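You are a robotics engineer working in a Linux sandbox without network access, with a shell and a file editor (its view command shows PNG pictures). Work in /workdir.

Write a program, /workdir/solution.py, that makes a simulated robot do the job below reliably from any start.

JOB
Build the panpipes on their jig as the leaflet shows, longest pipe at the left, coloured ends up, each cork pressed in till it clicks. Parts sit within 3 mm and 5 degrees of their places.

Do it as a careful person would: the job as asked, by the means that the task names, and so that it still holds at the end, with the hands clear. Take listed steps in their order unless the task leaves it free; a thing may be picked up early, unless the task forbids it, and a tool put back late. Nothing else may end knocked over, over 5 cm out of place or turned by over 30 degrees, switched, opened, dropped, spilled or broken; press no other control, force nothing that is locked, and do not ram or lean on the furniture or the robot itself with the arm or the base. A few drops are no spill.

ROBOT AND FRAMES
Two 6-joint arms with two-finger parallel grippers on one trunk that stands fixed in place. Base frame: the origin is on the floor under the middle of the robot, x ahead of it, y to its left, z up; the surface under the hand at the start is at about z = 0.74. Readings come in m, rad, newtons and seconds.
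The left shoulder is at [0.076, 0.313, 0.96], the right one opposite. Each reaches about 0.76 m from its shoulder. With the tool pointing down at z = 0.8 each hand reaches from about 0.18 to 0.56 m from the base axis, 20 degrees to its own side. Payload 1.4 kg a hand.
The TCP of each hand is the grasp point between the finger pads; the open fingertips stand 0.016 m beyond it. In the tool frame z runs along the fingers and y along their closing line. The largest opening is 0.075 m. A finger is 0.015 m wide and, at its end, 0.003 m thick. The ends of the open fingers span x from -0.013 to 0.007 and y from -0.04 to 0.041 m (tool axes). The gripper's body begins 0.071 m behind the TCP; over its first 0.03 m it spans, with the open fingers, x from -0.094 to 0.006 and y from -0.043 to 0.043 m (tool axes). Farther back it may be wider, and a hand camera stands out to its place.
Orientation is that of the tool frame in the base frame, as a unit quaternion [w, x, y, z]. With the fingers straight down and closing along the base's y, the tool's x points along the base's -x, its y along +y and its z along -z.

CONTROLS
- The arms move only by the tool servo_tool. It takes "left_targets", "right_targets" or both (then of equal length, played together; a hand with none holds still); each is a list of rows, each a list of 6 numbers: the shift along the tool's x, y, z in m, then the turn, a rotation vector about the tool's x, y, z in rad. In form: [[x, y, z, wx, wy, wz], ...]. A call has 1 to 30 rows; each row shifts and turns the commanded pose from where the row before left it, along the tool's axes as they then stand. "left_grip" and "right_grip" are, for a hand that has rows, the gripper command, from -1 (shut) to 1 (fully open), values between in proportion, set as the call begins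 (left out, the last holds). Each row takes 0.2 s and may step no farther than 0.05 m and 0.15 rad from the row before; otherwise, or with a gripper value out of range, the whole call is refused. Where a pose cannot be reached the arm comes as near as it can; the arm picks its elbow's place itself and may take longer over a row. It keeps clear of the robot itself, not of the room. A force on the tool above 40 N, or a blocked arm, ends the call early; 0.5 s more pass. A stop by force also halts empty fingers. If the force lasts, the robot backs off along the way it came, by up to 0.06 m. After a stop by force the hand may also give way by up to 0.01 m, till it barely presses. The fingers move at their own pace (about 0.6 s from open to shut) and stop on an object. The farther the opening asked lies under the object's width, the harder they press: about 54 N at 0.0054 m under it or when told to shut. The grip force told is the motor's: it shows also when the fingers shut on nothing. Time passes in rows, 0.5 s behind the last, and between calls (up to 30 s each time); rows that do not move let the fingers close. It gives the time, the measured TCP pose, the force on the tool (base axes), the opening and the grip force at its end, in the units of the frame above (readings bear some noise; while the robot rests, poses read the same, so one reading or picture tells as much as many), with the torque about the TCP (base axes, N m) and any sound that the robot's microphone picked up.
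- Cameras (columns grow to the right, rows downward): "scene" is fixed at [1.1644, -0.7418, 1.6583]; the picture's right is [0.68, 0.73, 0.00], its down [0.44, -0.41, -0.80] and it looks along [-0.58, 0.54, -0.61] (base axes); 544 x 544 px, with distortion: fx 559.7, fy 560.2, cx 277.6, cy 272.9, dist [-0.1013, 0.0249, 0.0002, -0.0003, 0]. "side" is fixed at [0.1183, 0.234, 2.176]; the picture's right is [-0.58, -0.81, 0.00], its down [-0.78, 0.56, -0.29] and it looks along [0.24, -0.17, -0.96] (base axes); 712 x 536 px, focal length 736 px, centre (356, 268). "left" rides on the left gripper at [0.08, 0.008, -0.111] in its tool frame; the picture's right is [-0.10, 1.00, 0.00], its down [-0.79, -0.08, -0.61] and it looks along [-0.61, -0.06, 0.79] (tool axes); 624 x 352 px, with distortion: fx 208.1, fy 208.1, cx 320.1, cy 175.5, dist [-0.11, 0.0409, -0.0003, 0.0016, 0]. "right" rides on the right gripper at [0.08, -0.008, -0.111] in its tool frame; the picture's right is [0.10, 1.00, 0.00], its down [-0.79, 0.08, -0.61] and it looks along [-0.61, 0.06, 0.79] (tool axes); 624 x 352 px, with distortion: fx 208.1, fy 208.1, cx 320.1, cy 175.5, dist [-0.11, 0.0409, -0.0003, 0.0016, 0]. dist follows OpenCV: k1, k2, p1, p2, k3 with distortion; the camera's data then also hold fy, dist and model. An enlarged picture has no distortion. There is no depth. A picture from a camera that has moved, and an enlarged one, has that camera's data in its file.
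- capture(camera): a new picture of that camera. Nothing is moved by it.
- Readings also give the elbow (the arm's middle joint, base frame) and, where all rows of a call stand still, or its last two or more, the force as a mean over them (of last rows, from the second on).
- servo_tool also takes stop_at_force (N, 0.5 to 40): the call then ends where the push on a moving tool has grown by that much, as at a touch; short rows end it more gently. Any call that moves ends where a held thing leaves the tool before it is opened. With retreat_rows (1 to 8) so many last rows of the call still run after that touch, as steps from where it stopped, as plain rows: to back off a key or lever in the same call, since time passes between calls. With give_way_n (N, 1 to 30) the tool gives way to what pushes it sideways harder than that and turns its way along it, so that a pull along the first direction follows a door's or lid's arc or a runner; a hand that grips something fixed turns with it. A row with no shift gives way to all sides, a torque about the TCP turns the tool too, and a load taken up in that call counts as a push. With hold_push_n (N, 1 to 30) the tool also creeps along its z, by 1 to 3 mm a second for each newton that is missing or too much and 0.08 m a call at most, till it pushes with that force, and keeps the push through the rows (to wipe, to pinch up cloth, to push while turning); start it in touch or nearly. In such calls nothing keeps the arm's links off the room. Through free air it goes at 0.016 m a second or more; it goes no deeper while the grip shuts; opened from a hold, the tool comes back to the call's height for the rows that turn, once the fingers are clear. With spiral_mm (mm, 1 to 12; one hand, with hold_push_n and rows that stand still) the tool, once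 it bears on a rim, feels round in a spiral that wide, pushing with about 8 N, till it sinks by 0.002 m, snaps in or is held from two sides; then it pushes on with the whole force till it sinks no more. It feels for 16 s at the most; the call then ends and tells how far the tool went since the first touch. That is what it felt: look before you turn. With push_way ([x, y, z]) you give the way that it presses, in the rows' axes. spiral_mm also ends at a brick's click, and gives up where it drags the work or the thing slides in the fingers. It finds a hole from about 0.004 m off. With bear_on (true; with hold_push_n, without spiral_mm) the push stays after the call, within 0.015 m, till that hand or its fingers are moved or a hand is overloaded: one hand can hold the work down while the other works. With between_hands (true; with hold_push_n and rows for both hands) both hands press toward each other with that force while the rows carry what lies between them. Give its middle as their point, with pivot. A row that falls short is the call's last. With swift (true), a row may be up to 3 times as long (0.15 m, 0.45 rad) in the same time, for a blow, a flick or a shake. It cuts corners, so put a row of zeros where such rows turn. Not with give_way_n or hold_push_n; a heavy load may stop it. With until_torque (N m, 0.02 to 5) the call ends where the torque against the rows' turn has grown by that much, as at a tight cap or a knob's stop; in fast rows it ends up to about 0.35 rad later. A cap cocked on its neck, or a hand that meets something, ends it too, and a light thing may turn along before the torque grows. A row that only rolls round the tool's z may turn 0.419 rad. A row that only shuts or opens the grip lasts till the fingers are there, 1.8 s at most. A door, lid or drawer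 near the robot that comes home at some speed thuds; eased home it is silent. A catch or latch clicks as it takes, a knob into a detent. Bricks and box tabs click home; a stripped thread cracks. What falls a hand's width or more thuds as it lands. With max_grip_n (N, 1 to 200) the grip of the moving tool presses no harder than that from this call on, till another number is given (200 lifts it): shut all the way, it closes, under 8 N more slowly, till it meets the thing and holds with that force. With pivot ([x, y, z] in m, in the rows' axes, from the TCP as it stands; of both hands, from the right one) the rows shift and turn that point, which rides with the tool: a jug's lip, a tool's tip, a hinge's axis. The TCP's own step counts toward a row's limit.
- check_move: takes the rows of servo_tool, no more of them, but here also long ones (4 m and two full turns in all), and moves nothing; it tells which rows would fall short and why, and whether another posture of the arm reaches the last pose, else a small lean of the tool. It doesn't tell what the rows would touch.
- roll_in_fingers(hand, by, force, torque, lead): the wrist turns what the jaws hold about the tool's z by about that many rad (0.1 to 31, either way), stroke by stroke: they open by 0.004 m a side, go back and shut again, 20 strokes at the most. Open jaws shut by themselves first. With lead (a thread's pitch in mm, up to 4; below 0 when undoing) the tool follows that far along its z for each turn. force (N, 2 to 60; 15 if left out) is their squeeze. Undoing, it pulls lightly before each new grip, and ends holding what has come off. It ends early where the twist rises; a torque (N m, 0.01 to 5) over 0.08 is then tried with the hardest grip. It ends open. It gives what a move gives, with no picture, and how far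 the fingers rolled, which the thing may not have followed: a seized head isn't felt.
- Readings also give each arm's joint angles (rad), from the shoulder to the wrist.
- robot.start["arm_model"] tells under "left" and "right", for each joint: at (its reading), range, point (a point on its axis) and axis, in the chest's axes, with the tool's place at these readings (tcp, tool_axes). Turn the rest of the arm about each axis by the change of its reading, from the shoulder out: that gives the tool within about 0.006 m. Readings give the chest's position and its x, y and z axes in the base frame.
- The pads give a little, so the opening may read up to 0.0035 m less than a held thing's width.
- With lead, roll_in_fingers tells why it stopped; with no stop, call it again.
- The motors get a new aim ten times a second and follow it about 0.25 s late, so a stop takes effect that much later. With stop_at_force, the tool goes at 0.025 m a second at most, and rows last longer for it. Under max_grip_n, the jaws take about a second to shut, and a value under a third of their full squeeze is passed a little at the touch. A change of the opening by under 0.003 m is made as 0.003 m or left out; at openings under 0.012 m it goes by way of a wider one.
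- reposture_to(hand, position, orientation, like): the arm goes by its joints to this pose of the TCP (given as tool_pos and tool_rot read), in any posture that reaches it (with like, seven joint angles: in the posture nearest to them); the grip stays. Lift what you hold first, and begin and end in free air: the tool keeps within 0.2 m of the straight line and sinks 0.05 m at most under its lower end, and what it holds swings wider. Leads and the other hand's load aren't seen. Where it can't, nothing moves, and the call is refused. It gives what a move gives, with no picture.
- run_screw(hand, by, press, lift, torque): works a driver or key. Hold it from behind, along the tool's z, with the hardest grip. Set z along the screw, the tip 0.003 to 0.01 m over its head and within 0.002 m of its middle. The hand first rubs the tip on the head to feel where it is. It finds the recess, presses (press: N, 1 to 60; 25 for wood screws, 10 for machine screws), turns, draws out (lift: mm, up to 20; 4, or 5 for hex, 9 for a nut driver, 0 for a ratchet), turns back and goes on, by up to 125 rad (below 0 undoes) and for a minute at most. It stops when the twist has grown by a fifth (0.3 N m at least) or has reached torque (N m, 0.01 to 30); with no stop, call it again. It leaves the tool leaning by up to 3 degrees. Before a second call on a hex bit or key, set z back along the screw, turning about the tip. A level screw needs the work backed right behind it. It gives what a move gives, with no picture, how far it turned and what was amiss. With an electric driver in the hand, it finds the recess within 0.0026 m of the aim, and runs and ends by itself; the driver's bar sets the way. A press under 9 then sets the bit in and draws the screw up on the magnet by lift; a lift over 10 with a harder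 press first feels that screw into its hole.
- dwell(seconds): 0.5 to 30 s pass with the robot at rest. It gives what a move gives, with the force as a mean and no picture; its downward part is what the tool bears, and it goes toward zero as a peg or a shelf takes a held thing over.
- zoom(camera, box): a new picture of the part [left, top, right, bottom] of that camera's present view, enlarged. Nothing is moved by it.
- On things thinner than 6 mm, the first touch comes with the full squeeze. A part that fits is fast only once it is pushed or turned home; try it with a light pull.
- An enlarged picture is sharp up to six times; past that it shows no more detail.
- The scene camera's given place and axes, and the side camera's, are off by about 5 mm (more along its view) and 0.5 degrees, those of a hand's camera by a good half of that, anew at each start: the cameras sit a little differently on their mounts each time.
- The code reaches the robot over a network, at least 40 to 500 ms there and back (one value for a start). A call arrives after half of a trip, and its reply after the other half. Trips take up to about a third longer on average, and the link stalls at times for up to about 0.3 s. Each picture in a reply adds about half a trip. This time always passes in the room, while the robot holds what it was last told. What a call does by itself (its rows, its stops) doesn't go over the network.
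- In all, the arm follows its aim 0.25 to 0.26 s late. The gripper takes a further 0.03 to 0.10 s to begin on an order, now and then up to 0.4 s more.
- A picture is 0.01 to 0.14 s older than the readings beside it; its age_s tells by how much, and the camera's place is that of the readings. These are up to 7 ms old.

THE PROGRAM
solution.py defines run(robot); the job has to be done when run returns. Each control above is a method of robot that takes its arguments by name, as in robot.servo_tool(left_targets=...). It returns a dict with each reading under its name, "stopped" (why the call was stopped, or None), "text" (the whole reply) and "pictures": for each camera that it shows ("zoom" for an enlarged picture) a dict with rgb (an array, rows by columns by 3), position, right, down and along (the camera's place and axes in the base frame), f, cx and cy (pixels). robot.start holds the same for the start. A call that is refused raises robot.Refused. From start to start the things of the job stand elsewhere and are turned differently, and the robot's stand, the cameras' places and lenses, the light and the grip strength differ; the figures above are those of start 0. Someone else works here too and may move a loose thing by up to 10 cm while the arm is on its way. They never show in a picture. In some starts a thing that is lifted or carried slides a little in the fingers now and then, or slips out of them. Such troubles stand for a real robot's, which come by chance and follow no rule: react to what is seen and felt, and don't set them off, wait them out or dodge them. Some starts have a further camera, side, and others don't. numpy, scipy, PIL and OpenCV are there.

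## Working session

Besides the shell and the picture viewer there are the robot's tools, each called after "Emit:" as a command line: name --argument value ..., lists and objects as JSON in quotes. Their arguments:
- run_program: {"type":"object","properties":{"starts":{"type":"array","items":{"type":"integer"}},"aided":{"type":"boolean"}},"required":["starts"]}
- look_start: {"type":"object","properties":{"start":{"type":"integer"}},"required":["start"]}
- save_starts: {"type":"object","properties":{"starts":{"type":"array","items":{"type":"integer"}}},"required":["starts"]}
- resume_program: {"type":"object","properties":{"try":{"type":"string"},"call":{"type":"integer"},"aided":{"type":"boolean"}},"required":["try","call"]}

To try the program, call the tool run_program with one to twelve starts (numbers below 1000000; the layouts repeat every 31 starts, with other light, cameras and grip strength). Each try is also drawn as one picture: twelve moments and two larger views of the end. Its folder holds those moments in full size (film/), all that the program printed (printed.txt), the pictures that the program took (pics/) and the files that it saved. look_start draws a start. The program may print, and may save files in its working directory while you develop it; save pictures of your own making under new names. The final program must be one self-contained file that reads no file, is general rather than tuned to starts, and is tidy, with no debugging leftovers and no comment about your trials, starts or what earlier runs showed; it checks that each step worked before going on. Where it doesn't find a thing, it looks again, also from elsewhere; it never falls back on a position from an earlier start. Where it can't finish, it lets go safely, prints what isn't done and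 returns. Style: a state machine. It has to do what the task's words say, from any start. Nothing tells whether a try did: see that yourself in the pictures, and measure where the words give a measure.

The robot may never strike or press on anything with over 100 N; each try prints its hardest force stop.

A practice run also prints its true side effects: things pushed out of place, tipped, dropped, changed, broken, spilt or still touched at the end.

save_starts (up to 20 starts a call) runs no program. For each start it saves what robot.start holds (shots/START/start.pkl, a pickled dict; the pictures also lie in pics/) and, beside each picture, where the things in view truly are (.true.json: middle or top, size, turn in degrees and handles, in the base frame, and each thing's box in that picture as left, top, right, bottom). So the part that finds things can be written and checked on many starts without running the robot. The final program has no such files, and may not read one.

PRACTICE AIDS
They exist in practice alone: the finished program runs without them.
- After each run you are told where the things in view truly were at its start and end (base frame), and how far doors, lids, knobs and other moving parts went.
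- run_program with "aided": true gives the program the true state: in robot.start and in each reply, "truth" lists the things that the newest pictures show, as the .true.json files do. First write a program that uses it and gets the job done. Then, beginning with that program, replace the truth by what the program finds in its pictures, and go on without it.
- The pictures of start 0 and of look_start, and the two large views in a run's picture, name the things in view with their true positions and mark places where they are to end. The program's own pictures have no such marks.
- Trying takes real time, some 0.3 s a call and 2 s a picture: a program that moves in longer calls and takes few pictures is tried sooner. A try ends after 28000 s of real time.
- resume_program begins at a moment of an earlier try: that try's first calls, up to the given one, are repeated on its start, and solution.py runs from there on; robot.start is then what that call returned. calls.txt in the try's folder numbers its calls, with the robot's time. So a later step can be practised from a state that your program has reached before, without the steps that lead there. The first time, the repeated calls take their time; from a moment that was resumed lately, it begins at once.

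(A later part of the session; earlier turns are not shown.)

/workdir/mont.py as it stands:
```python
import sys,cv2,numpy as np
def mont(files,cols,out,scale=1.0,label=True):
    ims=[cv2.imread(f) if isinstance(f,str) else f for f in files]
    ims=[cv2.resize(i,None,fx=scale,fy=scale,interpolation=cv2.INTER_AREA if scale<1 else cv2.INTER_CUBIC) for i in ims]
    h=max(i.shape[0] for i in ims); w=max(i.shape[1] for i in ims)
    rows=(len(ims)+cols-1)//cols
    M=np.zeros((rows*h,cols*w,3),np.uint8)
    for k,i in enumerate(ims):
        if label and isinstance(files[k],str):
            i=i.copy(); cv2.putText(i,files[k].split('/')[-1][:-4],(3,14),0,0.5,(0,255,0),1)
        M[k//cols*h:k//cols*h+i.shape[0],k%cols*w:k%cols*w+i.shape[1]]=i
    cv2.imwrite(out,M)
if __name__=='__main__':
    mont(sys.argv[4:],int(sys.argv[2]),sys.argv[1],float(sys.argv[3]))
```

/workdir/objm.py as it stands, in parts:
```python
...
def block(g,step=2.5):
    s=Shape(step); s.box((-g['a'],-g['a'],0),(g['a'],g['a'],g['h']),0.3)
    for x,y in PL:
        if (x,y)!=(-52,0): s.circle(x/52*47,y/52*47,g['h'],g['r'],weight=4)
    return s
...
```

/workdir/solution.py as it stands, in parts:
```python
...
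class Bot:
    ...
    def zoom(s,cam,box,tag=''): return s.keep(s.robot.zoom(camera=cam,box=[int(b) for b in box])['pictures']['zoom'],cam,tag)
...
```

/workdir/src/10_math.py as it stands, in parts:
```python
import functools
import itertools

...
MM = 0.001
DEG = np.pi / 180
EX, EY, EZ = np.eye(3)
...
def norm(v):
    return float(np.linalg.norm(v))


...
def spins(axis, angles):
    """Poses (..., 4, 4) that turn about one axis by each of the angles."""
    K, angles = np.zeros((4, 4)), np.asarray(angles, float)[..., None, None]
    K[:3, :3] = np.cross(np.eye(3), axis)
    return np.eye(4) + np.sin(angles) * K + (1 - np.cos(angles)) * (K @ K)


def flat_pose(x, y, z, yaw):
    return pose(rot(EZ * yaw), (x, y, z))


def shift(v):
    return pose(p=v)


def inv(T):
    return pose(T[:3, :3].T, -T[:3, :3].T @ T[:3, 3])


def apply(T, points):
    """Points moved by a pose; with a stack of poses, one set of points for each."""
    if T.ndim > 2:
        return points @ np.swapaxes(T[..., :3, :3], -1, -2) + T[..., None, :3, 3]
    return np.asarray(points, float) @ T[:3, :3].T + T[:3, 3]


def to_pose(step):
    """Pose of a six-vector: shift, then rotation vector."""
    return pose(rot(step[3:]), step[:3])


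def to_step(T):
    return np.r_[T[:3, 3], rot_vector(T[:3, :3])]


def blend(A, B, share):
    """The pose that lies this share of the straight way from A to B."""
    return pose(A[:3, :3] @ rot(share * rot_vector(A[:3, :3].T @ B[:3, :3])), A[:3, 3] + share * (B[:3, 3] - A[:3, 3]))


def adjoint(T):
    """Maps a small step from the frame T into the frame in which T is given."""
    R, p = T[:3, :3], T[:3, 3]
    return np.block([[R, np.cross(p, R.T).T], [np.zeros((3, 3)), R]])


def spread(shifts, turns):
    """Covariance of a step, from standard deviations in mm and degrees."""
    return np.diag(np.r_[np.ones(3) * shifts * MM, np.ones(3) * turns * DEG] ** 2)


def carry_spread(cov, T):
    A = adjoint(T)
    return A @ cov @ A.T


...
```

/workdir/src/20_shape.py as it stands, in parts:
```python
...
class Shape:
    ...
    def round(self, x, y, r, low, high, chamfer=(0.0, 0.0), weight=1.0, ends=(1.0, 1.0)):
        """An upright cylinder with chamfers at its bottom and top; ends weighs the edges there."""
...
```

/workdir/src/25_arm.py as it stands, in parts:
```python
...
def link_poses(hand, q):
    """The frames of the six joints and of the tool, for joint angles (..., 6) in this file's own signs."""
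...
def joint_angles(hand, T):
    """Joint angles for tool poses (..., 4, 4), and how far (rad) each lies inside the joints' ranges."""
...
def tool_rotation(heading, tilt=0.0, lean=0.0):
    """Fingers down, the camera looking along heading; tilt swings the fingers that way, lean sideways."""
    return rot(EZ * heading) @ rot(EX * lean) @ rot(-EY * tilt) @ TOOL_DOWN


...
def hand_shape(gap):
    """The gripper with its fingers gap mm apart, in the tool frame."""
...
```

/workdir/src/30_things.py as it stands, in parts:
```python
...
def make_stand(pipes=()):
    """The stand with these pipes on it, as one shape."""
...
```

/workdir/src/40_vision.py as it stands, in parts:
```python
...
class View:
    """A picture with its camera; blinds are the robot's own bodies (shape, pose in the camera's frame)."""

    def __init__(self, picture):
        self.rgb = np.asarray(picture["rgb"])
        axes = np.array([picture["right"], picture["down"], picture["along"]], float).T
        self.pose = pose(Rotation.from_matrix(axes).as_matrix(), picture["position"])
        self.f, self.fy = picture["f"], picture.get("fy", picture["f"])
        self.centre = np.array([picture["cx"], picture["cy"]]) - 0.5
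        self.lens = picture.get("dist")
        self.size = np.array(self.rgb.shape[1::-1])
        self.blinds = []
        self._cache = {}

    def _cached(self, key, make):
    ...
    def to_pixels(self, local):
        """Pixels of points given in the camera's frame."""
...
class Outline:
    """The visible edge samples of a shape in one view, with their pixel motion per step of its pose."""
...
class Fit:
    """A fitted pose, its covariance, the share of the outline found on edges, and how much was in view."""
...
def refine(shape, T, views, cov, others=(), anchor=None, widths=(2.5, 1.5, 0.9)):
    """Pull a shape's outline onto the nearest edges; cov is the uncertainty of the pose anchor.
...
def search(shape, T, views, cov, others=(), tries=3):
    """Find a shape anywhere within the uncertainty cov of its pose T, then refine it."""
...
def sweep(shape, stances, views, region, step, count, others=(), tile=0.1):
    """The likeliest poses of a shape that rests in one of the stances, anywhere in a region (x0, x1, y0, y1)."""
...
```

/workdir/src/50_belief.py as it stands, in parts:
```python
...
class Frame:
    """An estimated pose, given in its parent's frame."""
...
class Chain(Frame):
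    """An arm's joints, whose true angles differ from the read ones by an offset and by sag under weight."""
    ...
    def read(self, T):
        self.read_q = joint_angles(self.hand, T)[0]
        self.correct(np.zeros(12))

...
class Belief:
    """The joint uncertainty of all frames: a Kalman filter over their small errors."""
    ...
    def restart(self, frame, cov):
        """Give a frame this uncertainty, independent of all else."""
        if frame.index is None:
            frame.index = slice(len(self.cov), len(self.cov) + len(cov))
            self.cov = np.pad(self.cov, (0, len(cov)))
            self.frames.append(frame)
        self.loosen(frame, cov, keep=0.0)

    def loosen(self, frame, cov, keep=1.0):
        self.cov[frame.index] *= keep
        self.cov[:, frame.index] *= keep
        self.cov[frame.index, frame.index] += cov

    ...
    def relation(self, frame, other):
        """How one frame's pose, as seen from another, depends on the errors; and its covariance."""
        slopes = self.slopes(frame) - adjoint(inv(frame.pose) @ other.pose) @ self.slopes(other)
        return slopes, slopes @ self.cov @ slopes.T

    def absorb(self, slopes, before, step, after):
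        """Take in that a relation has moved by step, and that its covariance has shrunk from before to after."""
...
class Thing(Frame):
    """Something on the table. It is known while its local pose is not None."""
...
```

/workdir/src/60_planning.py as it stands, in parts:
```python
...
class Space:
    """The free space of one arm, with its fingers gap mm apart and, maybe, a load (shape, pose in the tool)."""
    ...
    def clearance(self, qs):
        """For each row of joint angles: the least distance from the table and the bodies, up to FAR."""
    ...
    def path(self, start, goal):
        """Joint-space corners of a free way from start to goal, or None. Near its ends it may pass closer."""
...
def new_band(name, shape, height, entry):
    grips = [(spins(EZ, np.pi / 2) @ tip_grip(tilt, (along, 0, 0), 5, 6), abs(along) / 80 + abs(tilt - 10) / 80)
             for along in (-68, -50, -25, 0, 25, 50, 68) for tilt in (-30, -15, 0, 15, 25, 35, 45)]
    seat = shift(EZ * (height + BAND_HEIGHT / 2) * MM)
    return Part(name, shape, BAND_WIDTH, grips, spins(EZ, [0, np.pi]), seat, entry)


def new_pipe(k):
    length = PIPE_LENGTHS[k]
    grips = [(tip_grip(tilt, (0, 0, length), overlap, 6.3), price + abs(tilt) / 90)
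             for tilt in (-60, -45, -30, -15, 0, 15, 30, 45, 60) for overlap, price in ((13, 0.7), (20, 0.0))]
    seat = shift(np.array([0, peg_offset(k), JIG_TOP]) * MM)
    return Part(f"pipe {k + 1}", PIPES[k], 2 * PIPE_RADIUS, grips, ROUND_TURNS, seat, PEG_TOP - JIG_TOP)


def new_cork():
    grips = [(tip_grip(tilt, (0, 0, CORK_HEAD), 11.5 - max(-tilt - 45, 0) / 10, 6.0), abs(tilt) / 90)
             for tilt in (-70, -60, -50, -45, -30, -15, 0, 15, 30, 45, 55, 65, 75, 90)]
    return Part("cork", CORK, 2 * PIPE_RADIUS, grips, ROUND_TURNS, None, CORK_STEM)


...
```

```bash
cd /workdir; python3 - <<'EOF'
import re
p='src/40_vision.py'; s=open(p).read()
s=s.replace('''    """A picture with its camera; blinds are the robot's own bodies (shape, pose in the camera's frame)."""
''','''    """A picture with its camera; blinds are the robot's own bodies (shape, pose in the camera's frame).

    A view that is tied to a frame takes its pose from what is believed about that frame.
    """
''')
s=s.replace('''        self.blinds = []
        self._cache = {}
''','''        self.blinds, self.frame, self.offset = [], None, None
        self._cache = {}

    def tie(self, frame, as_read):
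        self.frame, self.offset = frame, inv(as_read) @ self.pose
        return self.update()

    def update(self):
        self.pose = self.frame.pose @ self.offset
        return self
''')
open(p,'w').write(s)
p='src/10_math.py'; s=open(p).read()
s=s.replace("import functools\n","import copy\nimport functools\n")
open(p,'w').write(s)
EOF
cat > src/70_control.py <<'EOF'


# ---------------------------------------------------------------- moving an arm

class Mishap(Exception):
    """A step did not go as planned."""


def read_pose(reply, hand):
    w, x, y, z = reply[f"{hand}_tool_rot"]
    return pose(Rotation.from_quat([x, y, z, w]).as_matrix(), reply[f"{hand}_tool_pos"])


class Arm:
    """One arm. Poses given to it are true ones: it allows for its joints' errors and for their lag."""

    PLAY, JITTER, MOUNT = spread(0.9, 0.3), spread(0.15, 0.05), spread(3.0, 0.35)
    WIDEST = 75

    def __init__(self, robot, hand, belief):
        self.robot, self.hand, self.belief = robot, hand, belief
        self.reply = robot.start
        self.read = self.aim = read_pose(robot.start, hand)
        self.lead = np.zeros(6)
        self.lens = View(robot.start["pictures"][hand])
        self.mount = inv(self.read) @ self.lens.pose
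        self.chain = Chain(hand)
        self.chain.read(self.read)
        self.tool = Frame(self.chain, np.eye(4))
        self.camera = Frame(self.tool, self.mount)
        for frame, cov in ((self.chain, Chain.DOUBT), (self.tool, self.PLAY), (self.camera, self.MOUNT)):
            belief.restart(frame, cov)
        self.load, self.grip = None, None

    @property
    def pose(self):
        return self.tool.pose

    @property
    def gap(self):
        return int(round(self.reply[f"{self.hand}_finger_gap"] / MM))

    @property
    def force(self):
        return np.array(self.reply[f"{self.hand}_ft_force"], float)

    def bodies(self):
        frames = link_poses(self.hand, self.chain.q)
        return [(shape, frames[j]) for j, shape in LINKS.items()] + [(HAND_BULK, self.pose), (CAMERA_STALK, self.pose)]

    def take_reading(self, reply):
        before = self.chain.read_q
        self.reply, self.read = reply, read_pose(reply, self.hand)
        self.chain.read(self.read)
        moved = norm(self.chain.read_q - before)
        keep = np.exp(-moved / 0.6)
        self.tool.local = to_pose(keep * to_step(self.tool.local))
        self.belief.loosen(self.tool, (1 - keep ** 2) * self.PLAY + min(1.0, moved / 0.01) * self.JITTER, keep)

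    def angles_for(self, T):
        return joint_angles(self.hand, T @ inv(self.tool.local))[0]

    def servo(self, rows, opening=None, **how):
        """Play rows; the opening is in mm. Returns why the robot stopped early, or None."""
        if opening is not None:
            how[f"{self.hand}_grip"] = float(np.clip(2 * opening / self.WIDEST - 1, -1, 1))
        self.take_reading(self.robot.servo_tool(**{f"{self.hand}_targets": np.asarray(rows).tolist()}, **how))
        for row in rows:
            self.aim = self.aim @ to_pose(row)
        if self.reply["stopped"] or "hold_push_n" in how:
            self.aim = link_poses(self.hand, self.chain.read_q + self.lead)[6]
        return self.reply["stopped"]

    def follow(self, qs, rests=2, **how):
        """Go through rows of true joint angles."""
        bias = np.array([self.chain.bias(q - self.chain.errors[:6]) for q in qs])
        aims = [self.aim] + list(link_poses(self.hand, qs - bias + self.lead)[6])
        rows = [to_step(inv(a) @ b) for a, b in zip(aims, aims[1:])] + [np.zeros(6)] * rests
        for chunk in np.array_split(rows, (len(rows) + 29) // 30):
            stopped = self.servo(chunk, **how)
            if stopped:
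                return stopped
        return None

    def trim(self):
        """In free air: note how far the joints stay behind their aim."""
        self.lead = joint_angles(self.hand, self.aim)[0] - self.chain.read_q

    def line(self, T, stride=0.008, **how):
        """Go straight to a pose, by at most stride in each row."""
        step = to_step(inv(self.pose) @ T)
        count = int(max(norm(step[:3]), 0.15 * norm(step[3:])) / stride) + 1
        return self.follow(self.angles_for(np.array([blend(self.pose, T, (k + 1) / count) for k in range(count)])), **how)

    def glide(self, T, within=1.0, stride=0.008, point=(0, 0, 0), tries=4, **how):
        """Go straight through free air, and correct till a point of the tool is within so many mm of its goal."""
        for _ in range(tries):
            stopped = self.line(T, stride, **how)
            if stopped:
                raise Mishap(f"the {self.hand} arm was stopped: {stopped}")
            self.trim()
            if norm(apply(self.pose, point) - apply(T, point)) < within * MM:
                break

    def travel(self, T, space, **how):
        """Go to a pose by a free way, slowly where it is narrow."""
        corners = space.path(self.chain.q, self.angles_for(T))
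        if corners is None:
            raise Mishap(f"the {self.hand} arm finds no free way")
        qs = np.vstack([np.linspace(a, b, int(np.abs(b - a).max() / 0.008) + 2)[:-1] for a, b in zip(corners, corners[1:])]
                       + [corners[-1]])
        tool = link_poses(self.hand, qs)[6]
        marks = apply(tool, np.array([[0, 0, 0.05], [0, 0, -0.1], [0.08, 0, -0.1], [-0.09, 0, -0.1]]))
        turns = np.linalg.norm(np.diff(tool[:, :3, :3], axis=0), axis=(1, 2)) / np.sqrt(2)
        lengths = np.maximum(np.linalg.norm(np.diff(marks, axis=0), axis=-1).max(1), 0.33 * turns) + 1e-7
        along = np.cumsum(lengths)
        speeds = np.clip(1.3 * space.clearance(qs[1:]), 0.008, 0.036)
        speeds[[0, -1]] = 0.008
        speeds = np.sqrt((speeds ** 2 + 0.016 * np.abs(along[:, None] - along)).min(1))
        times = np.r_[0, np.cumsum(lengths / speeds)]
        ticks = np.linspace(0, times[-1], int(times[-1]) + 2)[1:]
        stopped = self.follow(np.array([np.interp(ticks, times, column) for column in qs.T]).T, **how)
        if stopped:
            raise Mishap(f"the {self.hand} arm was stopped: {stopped}")
        self.trim()

    def set_fingers(self, opening, **how):
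        self.servo(np.zeros((1, 6)), opening, **how)
        self.servo(np.zeros((2, 6)))

    def picture(self, points, margin=0.01):
        """A picture of the hand's camera, enlarged on the points."""
        local = apply(inv(self.camera.pose), points)
        pixels, size = self.lens.to_pixels(local), self.lens.size
        pad = margin * self.lens.f / max(np.median(local[:, 2]), 0.05)
        low, high = np.clip(pixels.min(0) - pad, 0, size), np.clip(pixels.max(0) + pad, 0, size)
        half = np.clip(((high - low) / size).max(), 1 / 6, 0.98) * size / 2
        middle = np.clip((low + high) / 2, half, size - half)
        reply = self.robot.zoom(camera=self.hand, box=[int(v) for v in np.r_[middle - half, middle + half]])
        view = View(reply["pictures"]["zoom"]).tie(self.camera, self.read @ self.mount)
        view.blinds = [(hand_shape(self.gap), inv(self.camera.local @ view.offset))]
        return view
EOF
cat > src/75_world.py <<'EOF'


# ---------------------------------------------------------------- the table and what is seen on it

WORK_AREA = (0.19, 0.80, -0.46, 0.54)
ON_TABLE = spread((40, 40, 0.15), (0.08, 0.08, 8))
GOOD_FIT = 0.55


def flat_stances(yaws, rest=np.eye(4)):
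    return [flat_pose(0, 0, TABLE, yaw * DEG) @ rest for yaw in yaws]


def around(points, margin):
    """The part of the work area that holds the points, with a margin."""
    low, high = np.min(points, 0) - margin, np.max(points, 0) + margin
    return max(low[0], WORK_AREA[0]), min(high[0], WORK_AREA[1]), max(low[1], WORK_AREA[2]), min(high[1], WORK_AREA[3])


CORK_ON_SIDE = shift(EZ * PIPE_RADIUS * MM) @ spins(EY, -np.pi / 2)
CORK_STANCES = flat_stances(range(0, 360, 20), CORK_ON_SIDE)
BAND_STANCES = flat_stances(range(0, 180, 4), shift(EZ * BAND_HEIGHT / 2 * MM))


class World:
    """The arms and the things, with the means to find and to measure them."""

    def __init__(self, robot):
        self.belief = Belief()
        self.left, self.right = self.arms = [Arm(robot, hand, self.belief) for hand in HANDS]
        self.jig, self.block = Thing("jig", JIG), Thing("cork block", BLOCK)
        self.stand, self.leaflet = Thing("pipe stand", STAND), Thing("leaflet", LEAFLET)
        self.plain = new_band("plain band", PLAIN_BAND, SEAT_TOP, PEG_TOP - SEAT_TOP)
        self.strap = new_band("strap band", STRAP_BAND, POST_TOP, JIG_TOP + PIPE_LENGTHS[0] - POST_TOP)
        self.pipes, self.corks = [new_pipe(k) for k in range(8)], [new_cork() for _ in range(8)]
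        self.parts = [self.plain] + self.pipes + [self.strap] + self.corks
        self.things = [self.jig, self.stand, self.block, self.leaflet] + self.parts

    def other(self, arm):
        return self.right if arm is self.left else self.left

    def bodies(self, *without):
        return [(t.shape, t.pose) for t in self.things if t.known and t not in without]

    def space(self, arm, gap=None, without=(), load=True, other_arm=True):
        bodies = self.bodies(arm.load, *without) + [(TRUNK, np.eye(4))] + (self.other(arm).bodies() if other_arm else [])
        carried = (arm.load.shape, arm.load.local) if arm.load and load else None
        return Space(arm.hand, bodies, arm.gap if gap is None else int(gap), carried)

    def put(self, thing, parent, local, cov):
        thing.parent, thing.local = parent, local
        self.belief.restart(thing, cov)

    def riders(self, thing):
        return [t for t in self.things if t.parent is thing and t.known]

    def looks_of(self, thing):
        """The shape by which a thing is seen, and the bodies that may hide it."""
        shape, own = thing.shape, [thing]
        if thing is self.stand:
            own += self.riders(thing)
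            shape = make_stand(tuple(k for k, pipe in enumerate(self.pipes) if pipe.parent is thing))
        return shape, self.bodies(*own)

    def doubt(self, view, frame, shape):
        """How a frame's pose in a view depends on the errors, and its covariance with the picture's own."""
        slopes, cov = self.belief.relation(frame, view.update().frame)
        middle = (shape.low + shape.high) / 2
        blur = 0.06 + 0.15 * norm(apply(frame.pose, middle) - view.pose[:3, 3]) / view.f / MM
        turn = blur * MM / norm(shape.high - middle) / DEG
        return slopes, cov + carry_spread(spread(blur, turn), shift(middle))

    def measure(self, view, thing, least=GOOD_FIT):
        """Fit a known thing in a view, and believe the fit if it is good."""
        shape, others = self.looks_of(thing)
        others += [body for arm in self.arms if arm.camera is not view.frame for body in arm.bodies()]
        return self.fit_frame(view, thing, shape, others, least)

    def fit_frame(self, view, frame, shape, others, least):
        slopes, cov = self.doubt(view, frame, shape)
        fit = search(shape, frame.pose, [view], cov, others)
        fit.good = fit.share >= least and fit.seen >= 12
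        if fit.good:
            self.belief.absorb(slopes, cov, to_step(inv(frame.pose) @ fit.pose), fit.cov)
        return fit

    def measure_fingers(self, view, arm):
        bare = copy.copy(view)
        bare.blinds = []
        return self.fit_frame(bare, arm.tool, hand_shape(arm.gap), self.bodies(), 0.7)

    def find(self, view, thing, stances, region, step, count=4, least=GOOD_FIT):
        """Look for a thing that rests on the table somewhere in the region."""
        shape, others = self.looks_of(thing)
        trials = []
        for T in sweep(shape, stances, [view.update()], region, step, count, others):
            prior = carry_spread(ON_TABLE, pose(T[:3, :3].T))
            self.put(thing, None, T, prior)
            slopes, cov = self.doubt(view, thing, shape)
            middle = (shape.low + shape.high) / 2
            across = linalg.null_space((middle - apply(inv(T), view.pose[:3, 3]))[None]).T @ adjoint(shift(-middle))[:3]
            near = cov - cov @ across.T @ np.linalg.inv(across @ cov @ across.T + step ** 2 * np.eye(2)) @ across @ cov
            rough = search(shape, T, [view], near, others)
            trials.append((refine(shape, rough.pose, [view], cov, others, anchor=T, widths=(1.2, 0.9)), T, prior))
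        thing.local = None
        fit, T, prior = max(trials, key=lambda t: t[0].share * t[0].seen / (t[0].seen + 8), default=(Fit(None, None), 0, 0))
        fit.good = fit.share >= least and fit.seen >= 12
        if fit.good:
            self.put(thing, None, T, prior)
            slopes, cov = self.doubt(view, thing, shape)
            self.belief.absorb(slopes, cov, to_step(inv(T) @ fit.pose), fit.cov)
        return fit
EOF
cat > debug.py <<'EOF'


# ================= development hooks (not part of the final program)
import time as _time, pickle as _pickle, os as _os
np.set_printoptions(precision=2, suppress=True, linewidth=200)
DBG = dict(n=0, view=None, items=[], notes=[], calls=0, t0=_time.time(), log=[])
def mm(v): return np.round(np.asarray(v) * 1000, 1)
def fmt(step): return '[' + ' '.join(f'{v:.1f}' for v in np.r_[step[:3] / MM, step[3:] / DEG]) + ']'
def _flush():
    view = DBG['view']
    if view is None: return
    im = view.rgb[:, :, ::-1].copy()
    for pixels, good in DBG['items']:
        q = np.round(pixels).astype(int); im[q[:, 1], q[:, 0]] = (0, 255, 0) if good else (0, 0, 255)
    for k, t in enumerate([f"#{view.number}"] + DBG['notes']):
        cv2.putText(im, t, (3, 12 + 12 * k), 0, 0.38, (0, 0, 0), 3); cv2.putText(im, t, (3, 12 + 12 * k), 0, 0.38, (255, 255, 255), 1)
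    cv2.imwrite(f"o{view.number:04d}.jpg", im, [1, 90])
def _note(view, name, shape, fit, others, before=None):
    if DBG['view'] is None or DBG['view'].rgb is not view.rgb: DBG.update(view=view, items=[], notes=[])
    step = ''
    if fit.pose is not None:
        DBG['items'].append((Outline(view, shape, fit.pose, others, limit=3000).pixels, fit.good))
        if before is not None: step = fmt(to_step(inv(before) @ fit.pose))
        step += ' sd' + fmt(np.sqrt(np.diag(fit.cov)))
    DBG['notes'].append(f"{name} {fit.share:.2f}/{fit.seen:.0f}")
    print(f"   #{view.number} {name} {fit.share:.2f}/{fit.seen:.0f} {'' if fit.good else 'BAD '}{step}")
    _flush()
def _hook():
    picture, fit_frame, find, servo = Arm.picture, World.fit_frame, World.find, Arm.servo
    def picture2(self, *a, **k):
        view = picture(self, *a, **k); DBG['calls'] += 1; view.number = DBG['calls']; return view
    def fit_frame2(self, view, frame, shape, others, *a, **k):
        frozen = copy.copy(view.update()); before = frame.pose
        fit = fit_frame(self, view, frame, shape, others, *a, **k)
        _note(frozen, getattr(frame, 'name', 'fingers'), shape, fit, others, before); return fit
    def find2(self, view, thing, *a, **k):
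        frozen = copy.copy(view.update()); shape, others = self.looks_of(thing); t = _time.time()
        fit = find(self, view, thing, *a, **k)
        _note(frozen, 'find ' + thing.name, shape, fit, others)
        if fit.good: print('      at', mm(thing.middle), f'{_time.time() - t:.1f}s')
        return fit
    def servo2(self, rows, *a, **k):
        stopped = servo(self, rows, *a, **k); DBG['calls'] += 1
        DBG['log'].append(dict(n=DBG['calls'], hand=self.hand, aim=self.aim, read=self.read, rows=np.array(rows), how=k, force=self.force, gap=self.gap, clock=self.reply['clock'], true=self.pose, stopped=stopped))
        if stopped: print(f"   call {DBG['calls']} stopped: {stopped}")
        return stopped
    Arm.picture, World.fit_frame, World.find, Arm.servo = picture2, fit_frame2, find2, servo2
_hook()
_run = run
def run(robot):
    try: _run(robot)
    finally:
        _pickle.dump(DBG['log'], open('log.pkl', 'wb'))
        print(f"calls {DBG['calls']} real {_time.time() - DBG['t0']:.0f}s cpu {_time.process_time():.0f}s")
EOF
cat > exp.py <<'EOF'


def survey(w):
    for arm in w.arms:
        s = SIDE[arm.hand]
        arm.travel(pose(tool_rotation(-12 * s * DEG, 25 * DEG), (0.27, 0.04 + 0.2 * s, 1.08)), w.space(arm))
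    for pipe, peg in zip(w.pipes, STAND_PEGS):
        w.put(pipe, w.stand, shift(np.r_[peg, STAND_TOP] * MM), spread((0.3, 0.3, 0.1), (0.2, 0.2, 0.01)))
    def corners(x0, x1, y0, y1): return np.array([(x, y, TABLE) for x in (x0, x1) for y in (y0, y1)])
    for arm in w.arms:
        view = arm.picture(np.vstack([corners(0.33, 0.62, -0.18, 0.32), apply(arm.pose, [[0, 0.04, 0.0], [0, -0.04, 0.0]])]))
        w.measure_fingers(view, arm)
        if w.jig.known: w.measure(view, w.jig)
        else: w.find(view, w.jig, flat_stances(range(-12, 13, 4)), (0.36, 0.64, -0.15, 0.3), 0.005)
    view = w.left.picture(corners(0.25, 0.72, 0.0, 0.55))
    w.find(view, w.stand, flat_stances(range(-60, 61, 4)), (0.25, 0.7, 0.1, 0.54), 0.005)
    for band in (w.plain, w.strap): w.find(view, band, BAND_STANCES, WORK_AREA, 0.005)
    view = w.right.picture(corners(0.25, 0.72, -0.4, 0.1))
    w.find(view, w.block, flat_stances(range(-44, 45, 4)), (0.3, 0.7, -0.4, 0.1), 0.005)
    for band in (w.plain, w.strap):
        if band.known: w.measure(view, band)
        else: w.find(view, band, BAND_STANCES, WORK_AREA, 0.005)
    for arm in w.arms:
        view = arm.picture(corners(0.6, 1.0, -0.3, 0.4))
        if w.leaflet.known: w.measure(view, w.leaflet)
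        else: w.find(view, w.leaflet, flat_stances(range(-28, 29, 4), spins(EY, LEAFLET_LEAN)), (0.6, 0.9, -0.2, 0.35), 0.008)
    view = w.right.picture(corners(0.32, 0.68, -0.38, 0.08))
    w.measure(view, w.block)
    for cork in w.corks:
        if not w.find(view, cork, CORK_STANCES, around([w.block.middle], 0.22), 0.003).good: break
    for arm in w.arms: print(arm.hand, 'errors', arm.chain.errors / DEG, 'mount', fmt(to_step(inv(arm.mount) @ arm.camera.local)))


def run(robot):
    w = World(robot)
    survey(w)
EOF
cat > build.sh <<'EOF'
#!/bin/bash
# usage: build.sh [exp.py] [debug.py]
cd /workdir; cat src/[0-9]*.py "$@" > solution.py; python3 -m py_compile solution.py && python3 -m pyflakes solution.py 2>/dev/null
EOF
chmod +x build.sh; ./build.sh exp.py debug.py; echo ok
```

```text
ok
```

Emit:
run_program --starts '[0,1,4]'

```text
start 0: the program ran to its end; ended at 19 s after 9 calls; force stops 0; side effects: none; picture: runs/010_start0/film.png
truly, at the start (base frame, m): plain band middle [0.327, 0.029, 0.748], turned 47.0 degrees; strap band middle [0.598, 0.108, 0.748], turned -131.0 degrees; cane pipe middle [0.612, 0.31, 0.838], turned -98.0 degrees; cane pipe middle [0.605, 0.258, 0.829], turned -98.0 degrees; cane pipe middle [0.619, 0.361, 0.821], turned -98.0 degrees; cane pipe middle [0.568, 0.369, 0.81], turned -98.0 degrees; cane pipe middle [0.554, 0.266, 0.804], turned -98.0 degrees; cane pipe middle [0.509, 0.324, 0.797], turned -98.0 degrees; cane pipe middle [0.502, 0.273, 0.792], turned -98.0 degrees; cane pipe middle [0.516, 0.376, 0.788], turned -98.0 degrees; tuning cork middle [0.45, -0.077, 0.749], turned 116.0 degrees; tuning cork middle [0.443, -0.16, 0.76], turned -90.0 degrees; tuning cork middle [0.439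, -0.252, 0.749], turned 9.0 degrees; tuning cork middle [0.504, -0.071, 0.749], turned 151.0 degrees; tuning cork middle [0.477, -0.263, 0.749], turned 122.0 degrees; tuning cork middle [0.635, -0.143, 0.749], turned -48.0 degrees
truly, at the end (base frame, m): plain band middle [0.327, 0.029, 0.748], turned 47.0 degrees; strap band middle [0.598, 0.108, 0.748], turned -131.0 degrees; cane pipe middle [0.612, 0.31, 0.838], turned -98.0 degrees; cane pipe middle [0.605, 0.258, 0.829], turned -98.0 degrees; cane pipe middle [0.619, 0.361, 0.821], turned -98.0 degrees; cane pipe middle [0.568, 0.369, 0.81], turned -98.0 degrees; cane pipe middle [0.554, 0.266, 0.804], turned -98.0 degrees; cane pipe middle [0.509, 0.324, 0.797], turned -98.0 degrees; cane pipe middle [0.502, 0.273, 0.792], turned -98.0 degrees; cane pipe middle [0.516, 0.376, 0.788], turned -98.0 degrees; tuning cork middle [0.45, -0.077, 0.749], turned 116.0 degrees; tuning cork middle [0.443, -0.16, 0.76], turned -90.0 degrees; tuning cork middle [0.439, -0.252, 0.749], turned 9.0 degrees; tuning cork middle [0.504, -0.071, 0.749], turned 151.0 degrees; tuning cork middle [0.477, -0.263, 0.749], turned 122.0 degrees; tuning cork middle [0.635, -0.143, 0.749], turned -48.0 degrees
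   #3 fingers 0.99/90 [0.2 1.7 -0.8 0.4 -0.2 -0.3] sd[0.1 0.1 0.3 0.2 0.2 0.2]
   #3 find jig 0.93/542  sd[1.1 0.8 1.4 0.4 0.5 0.3]
      at [457.1  77.2 770.7] 0.9s
   #4 fingers 0.94/95 [4.3 2.5 -1.0 -0.2 0.2 -0.1] sd[0.1 0.1 0.3 0.2 0.2 0.2]
   #4 jig 0.82/539 [-2.0 18.6 10.3 1.1 -1.0 0.9] sd[1.1 1.1 1.5 0.3 0.4 0.2]
   #5 find pipe stand 0.85/452  sd[1.3 0.4 1.0 0.2 0.4 0.3]
      at [559.9 314.5 761.3] 1.4s
   #5 find plain band 0.68/435  sd[0.8 0.4 1.1 0.3 0.3 0.3]
      at [323.2  29.6 748. ] 2.0s
   #5 find strap band 0.66/481  sd[1.1 0.7 0.9 0.3 0.3 0.5]
      at [594.9 102.5 748. ] 2.6s
   #6 find cork block 0.83/383  sd[1.2 0.2 1.4 0.3 0.3 0.2]
      at [ 485.2 -163.2  749. ] 2.8s
   #6 plain band 0.71/336 [0.3 -0.1 -1.9 -0.3 0.2 -0.0] sd[0.2 0.8 1.2 0.3 0.3 0.1]
   #6 strap band 0.83/328 [0.3 0.2 -0.1 0.2 -0.1 0.4] sd[0.3 1.1 0.9 0.2 0.3 0.2]
   #7 find leaflet 0.46/61 BAD  sd[1.8 0.5 0.5 0.1 0.2 0.4]
   #8 find leaflet 0.80/64  sd[2.0 0.4 0.4 0.1 0.2 0.4]
      at [820.4  61.2 867.9] 0.8s
   #9 cork block 0.84/383 [0.7 -0.3 -0.6 0.1 0.2 0.0] sd[0.8 0.2 0.9 0.2 0.2 0.2]
   #9 find cork 0.90/92  sd[1.1 0.4 0.8 1.1 0.7 0.8]
      at [ 432.7 -255.3  749. ] 0.7s
   #9 find cork 0.88/96  sd[1.1 0.7 0.7 1.3 0.8 0.9]
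      at [ 469.8 -268.4  749. ] 0.6s
   #9 find cork 0.88/92  sd[1.1 1.0 0.8 1.9 0.9 1.0]
      at [ 619.3 -223.2  749. ] 0.7s
   #9 find cork 0.87/91  sd[1.0 1.0 0.7 2.0 0.9 1.0]
      at [ 630.6 -149.7  749. ] 0.5s
   #9 find cork 0.87/88  sd[0.9 0.7 0.1 1.3 0.8 0.8]
      at [446.6 -80.  749. ] 0.5s
   #9 find cork 0.79/96  sd[0.8 0.5 0.6 1.7 0.8 0.9]
      at [501.5 -74.4 749. ] 0.5s
   #9 find cork 0.75/83  sd[1.0 0.4 1.0 1.5 0.9 0.9]
      at [ 576.7 -176.3  749. ] 0.9s
   #9 find cork 0.62/3 BAD  sd[1.0 6.1 1.0 8.0 0.8 0.8]
left errors [-0.32 -0.2   0.07  0.12  0.08  0.11  0.   -0.02  0.04  0.01 -0.   -0.  ] mount [-2.0 0.3 0.9 0.2 0.1 0.5]
right errors [-0.01  0.51 -0.34  2.12 -1.53  1.33  0.    0.08 -0.18  0.15 -0.01 -0.  ] mount [-2.3 2.3 3.2 -0.1 -0.2 -0.1]
calls 9 real 34s cpu 15s

start 1: the program ran to its end; ended at 18 s after 9 calls; force stops 0; side effects: none; picture: runs/010_start1/film.png
truly, at the start (base frame, m): plain band middle [0.288, -0.011, 0.748], turned 68.0 degrees; strap band middle [0.596, 0.03, 0.748], turned 92.0 degrees; cane pipe middle [0.544, 0.25, 0.838], turned -87.0 degrees; cane pipe middle [0.547, 0.198, 0.829], turned -87.0 degrees; cane pipe middle [0.542, 0.302, 0.821], turned -87.0 degrees; cane pipe middle [0.49, 0.299, 0.81], turned -87.0 degrees; cane pipe middle [0.495, 0.195, 0.804], turned -87.0 degrees; cane pipe middle [0.44, 0.244, 0.797], turned -87.0 degrees; cane pipe middle [0.443, 0.192, 0.792], turned -87.0 degrees; cane pipe middle [0.438, 0.296, 0.788], turned -87.0 degrees; tuning cork middle [0.395, -0.163, 0.749], turned 5.0 degrees; tuning cork middle [0.394, -0.245, 0.749], turned -131.0 degrees; tuning cork middle [0.417, -0.336, 0.749], turned -88.0 degrees; tuning cork middle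 [0.501, -0.168, 0.749], turned 37.0 degrees; tuning cork middle [0.48, -0.343, 0.749], turned 33.0 degrees; tuning cork middle [0.608, -0.181, 0.749], turned -128.0 degrees
truly, at the end (base frame, m): plain band middle [0.288, -0.011, 0.748], turned 68.0 degrees; strap band middle [0.596, 0.03, 0.748], turned 92.0 degrees; cane pipe middle [0.544, 0.25, 0.838], turned -87.0 degrees; cane pipe middle [0.547, 0.198, 0.829], turned -87.0 degrees; cane pipe middle [0.542, 0.302, 0.821], turned -87.0 degrees; cane pipe middle [0.49, 0.299, 0.81], turned -87.0 degrees; cane pipe middle [0.495, 0.195, 0.804], turned -87.0 degrees; cane pipe middle [0.44, 0.244, 0.797], turned -87.0 degrees; cane pipe middle [0.443, 0.192, 0.792], turned -87.0 degrees; cane pipe middle [0.438, 0.296, 0.788], turned -87.0 degrees; tuning cork middle [0.395, -0.163, 0.749], turned 5.0 degrees; tuning cork middle [0.394, -0.245, 0.749], turned -131.0 degrees; tuning cork middle [0.417, -0.336, 0.749], turned -88.0 degrees; tuning cork middle [0.501, -0.168, 0.749], turned 37.0 degrees; tuning cork middle [0.48, -0.343, 0.749], turned 33.0 degrees; tuning cork middle [0.608, -0.181, 0.749], turned -128.0 degrees
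   #3 fingers 0.95/77 [-2.6 -2.8 -2.6 0.1 -0.1 -0.3] sd[0.1 0.1 0.3 0.2 0.3 0.2]
   #3 find jig 0.87/549  sd[1.3 1.3 1.7 0.4 0.5 0.3]
      at [471.8 -16.1 770.8] 1.6s
   #4 fingers 0.97/81 [2.5 2.0 -7.2 -0.1 -0.3 0.1] sd[0.1 0.1 0.2 0.2 0.2 0.2]
   #4 jig 0.89/548 [-21.8 9.8 0.2 1.4 1.9 1.9] sd[0.9 0.6 1.1 0.3 0.4 0.3]
   #5 find pipe stand 0.87/519  sd[1.3 0.4 1.0 0.2 0.4 0.3]
      at [507.6 248.2 761.3] 1.7s
   #5 find plain band 0.71/363  sd[0.8 0.5 1.3 0.3 0.4 0.3]
      at [304.  -11.3 748. ] 1.8s
   #5 find strap band 0.66/483  sd[1.4 1.0 1.2 0.3 0.4 0.5]
      at [614.5  31.3 748. ] 3.6s
   #6 find cork block 0.92/367  sd[1.1 0.3 1.2 0.3 0.3 0.3]
      at [ 502.1 -260.   749. ] 2.8s
   #6 plain band 0.82/237 [3.0 1.3 -1.6 0.0 0.5 -0.1] sd[0.2 0.8 1.1 0.3 0.3 0.1]
   #6 strap band 0.70/481 [-1.4 -1.8 -0.7 -0.0 0.2 -0.3] sd[1.0 0.6 0.9 0.3 0.3 0.4]
   #7 find leaflet 0.81/88  sd[1.5 0.9 0.4 0.1 0.2 0.2]
      at [ 791.4 -113.7  867.9] 0.8s
   #8 leaflet 0.89/61 [-0.9 3.4 1.7 -0.1 -0.4 0.4] sd[1.7 0.7 0.5 0.1 0.2 0.2]
   #9 cork block 0.95/367 [0.6 0.0 -0.9 0.1 0.0 0.0] sd[0.6 0.2 0.7 0.2 0.2 0.2]
   #9 find cork 0.95/93  sd[0.9 0.7 0.4 1.2 0.7 0.9]
      at [ 487.2 -339.2  749. ] 0.8s
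   #9 find cork 0.95/94  sd[0.8 0.7 0.7 1.6 0.9 1.0]
      at [ 598.5 -272.   749. ] 0.6s
   #9 find cork 0.92/94  sd[0.7 0.4 0.5 1.4 0.8 0.9]
      at [ 512.3 -164.9  749. ] 0.6s
   #9 find cork 0.91/99  sd[0.9 0.4 0.6 0.9 0.8 0.8]
      at [ 425.  -331.3  749. ] 0.6s
   #9 find cork 0.92/95  sd[0.7 0.7 0.6 1.9 0.9 1.0]
      at [ 618.9 -180.7  749. ] 0.6s
   #9 find cork 0.90/93  sd[0.8 0.5 0.1 1.0 0.7 0.8]
      at [ 406.3 -158.2  749. ] 0.5s
   #9 find cork 0.78/89  sd[0.8 0.5 0.2 1.1 0.7 0.8]
      at [ 403.5 -239.6  749. ] 0.5s
   #9 find cork 0.79/71  sd[0.8 0.9 0.3 2.0 0.8 0.9]
      at [ 566.5 -332.7  749. ] 0.5s
left errors [ 1.12  0.68 -0.39 -3.23  1.01  2.42  0.    0.08 -0.21 -0.24 -0.   -0.  ] mount [2.7 -3.6 0.3 0.1 -0.1 0.3]
right errors [ 0.61  1.62 -0.51 -0.46 -2.57  2.01  0.    0.27 -0.27 -0.03 -0.02  0.  ] mount [-2.1 -1.7 7.1 0.3 -0.0 -0.1]
calls 9 real 33s cpu 16s

start 4: the program ran to its end; ended at 18 s after 9 calls; force stops 0; side effects: none; picture: runs/010_start4/film.png
truly, at the start (base frame, m): plain band middle [0.572, 0.041, 0.748], turned 132.0 degrees; strap band middle [0.348, 0.001, 0.748], turned 73.0 degrees; cane pipe middle [0.556, 0.279, 0.838], turned -83.0 degrees; cane pipe middle [0.562, 0.227, 0.829], turned -83.0 degrees; cane pipe middle [0.55, 0.331, 0.821], turned -83.0 degrees; cane pipe middle [0.498, 0.325, 0.81], turned -83.0 degrees; cane pipe middle [0.511, 0.221, 0.804], turned -83.0 degrees; cane pipe middle [0.453, 0.267, 0.797], turned -83.0 degrees; cane pipe middle [0.459, 0.215, 0.792], turned -83.0 degrees; cane pipe middle [0.447, 0.318, 0.788], turned -83.0 degrees; tuning cork middle [0.451, -0.177, 0.749], turned 147.0 degrees; tuning cork middle [0.364, -0.263, 0.749], turned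 85.0 degrees; tuning cork middle [0.388, -0.309, 0.749], turned -67.0 degrees; tuning cork middle [0.49, -0.213, 0.76], turned -90.0 degrees; tuning cork middle [0.512, -0.356, 0.749], turned -91.0 degrees; tuning cork middle [0.542, -0.174, 0.749], turned 3.0 degrees
truly, at the end (base frame, m): plain band middle [0.572, 0.041, 0.748], turned 132.0 degrees; strap band middle [0.348, 0.001, 0.748], turned 73.0 degrees; cane pipe middle [0.556, 0.279, 0.838], turned -83.0 degrees; cane pipe middle [0.562, 0.227, 0.829], turned -83.0 degrees; cane pipe middle [0.55, 0.331, 0.821], turned -83.0 degrees; cane pipe middle [0.498, 0.325, 0.81], turned -83.0 degrees; cane pipe middle [0.511, 0.221, 0.804], turned -83.0 degrees; cane pipe middle [0.453, 0.267, 0.797], turned -83.0 degrees; cane pipe middle [0.459, 0.215, 0.792], turned -83.0 degrees; cane pipe middle [0.447, 0.318, 0.788], turned -83.0 degrees; tuning cork middle [0.451, -0.177, 0.749], turned 147.0 degrees; tuning cork middle [0.364, -0.263, 0.749], turned 85.0 degrees; tuning cork middle [0.388, -0.309, 0.749], turned -67.0 degrees; tuning cork middle [0.49, -0.213, 0.76], turned -90.0 degrees; tuning cork middle [0.512, -0.356, 0.749], turned -91.0 degrees; tuning cork middle [0.542, -0.174, 0.749], turned 3.0 degrees
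   #3 fingers 0.97/90 [3.5 2.0 -4.2 0.1 -0.2 0.3] sd[0.1 0.1 0.3 0.2 0.2 0.2]
   #3 find jig 0.84/548  sd[1.4 1.4 1.8 0.4 0.5 0.3]
      at [484.5  -6.5 770.8] 1.1s
   #4 fingers 0.97/80 [-2.4 0.7 -1.7 -0.1 -0.2 0.0] sd[0.1 0.1 0.3 0.2 0.3 0.2]
   #4 jig 0.87/540 [-20.2 3.2 9.4 1.7 -0.2 -1.9] sd[0.9 0.6 1.2 0.3 0.5 0.3]
   #5 find pipe stand 0.83/478  sd[1.3 0.4 1.1 0.2 0.4 0.2]
      at [509.8 274.1 761.3] 1.7s
   #5 find plain band 0.79/374  sd[0.5 1.3 1.0 0.3 0.4 0.3]
      at [582.2  41.1 748. ] 1.7s
   #5 find strap band 0.74/491  sd[0.7 0.6 1.0 0.2 0.3 0.2]
      at [356.    1.3 748. ] 3.1s
   #6 find cork block 0.92/383  sd[1.1 0.3 1.2 0.2 0.3 0.2]
      at [ 494.5 -261.1  749. ] 2.5s
   #6 plain band 0.65/476 [-1.0 0.5 -0.3 -0.0 0.3 0.0] sd[0.9 0.4 0.8 0.3 0.3 0.4]
   #6 strap band 0.91/393 [0.3 0.2 -1.5 -0.0 0.3 -0.3] sd[0.3 0.6 1.0 0.2 0.3 0.1]
   #7 find leaflet 0.70/77  sd[1.4 0.7 0.4 0.1 0.2 0.2]
      at [756.9 -70.5 867.9] 0.9s
   #8 leaflet 0.90/49 [1.2 -1.5 1.3 -0.1 -0.0 -0.1] sd[1.2 0.4 0.3 0.1 0.2 0.2]
   #9 cork block 0.91/383 [0.6 -0.3 -0.6 0.0 -0.1 0.1] sd[0.7 0.2 0.8 0.2 0.2 0.2]
   #9 find cork 0.97/95  sd[1.0 0.4 0.5 0.8 0.7 0.8]
      at [ 388.6 -308.6  749. ] 0.7s
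   #9 find cork 0.94/96  sd[0.7 0.4 0.5 1.2 0.8 0.8]
      at [ 453.1 -176.6  749. ] 0.9s
   #9 find cork 0.94/80  sd[0.9 1.0 0.2 1.4 0.8 1.0]
      at [ 562.8 -339.2  749. ] 0.6s
   #9 find cork 0.95/92  sd[0.7 0.2 0.7 1.3 0.8 0.9]
      at [ 544.9 -174.5  749. ] 0.6s
   #9 find cork 0.92/90  sd[0.9 0.8 0.4 1.3 0.8 0.9]
      at [ 512.7 -356.3  749. ] 0.6s
   #9 find cork 0.89/77  sd[0.8 0.6 0.6 1.6 0.8 1.0]
      at [ 578.7 -275.9  749. ] 0.5s
   #9 find cork 0.85/89  sd[0.9 0.5 0.2 1.0 0.7 0.8]
      at [ 365.3 -262.1  749. ] 0.5s
   #9 find cork 0.90/3 BAD  sd[0.7 5.9 1.0 8.0 0.9 0.9]
left errors [-1.04 -0.15  0.11 -0.35  0.61  2.01  0.   -0.02  0.06 -0.03 -0.   -0.  ] mount [-2.1 0.8 5.6 0.2 0.2 -0.2]
right errors [-0.15  0.52 -0.13  1.05 -0.96  0.08  0.    0.09 -0.07  0.07 -0.01 -0.  ] mount [-0.3 -2.4 -0.1 0.3 -0.1 -0.1]
calls 9 real 32s cpu 15s
```

```bash
cd /workdir; ls runs/010_start0; python3 mont.py v/a.png 2 1.0 runs/010_start0/o000{3,5,6,7,8,9}.jpg
```

```text
calls.txt
film
film.png
log.pkl
o0003.jpg
o0004.jpg
o0005.jpg
o0006.jpg
o0007.jpg
o0008.jpg
o0009.jpg
pics
printed.txt
solution.py
```

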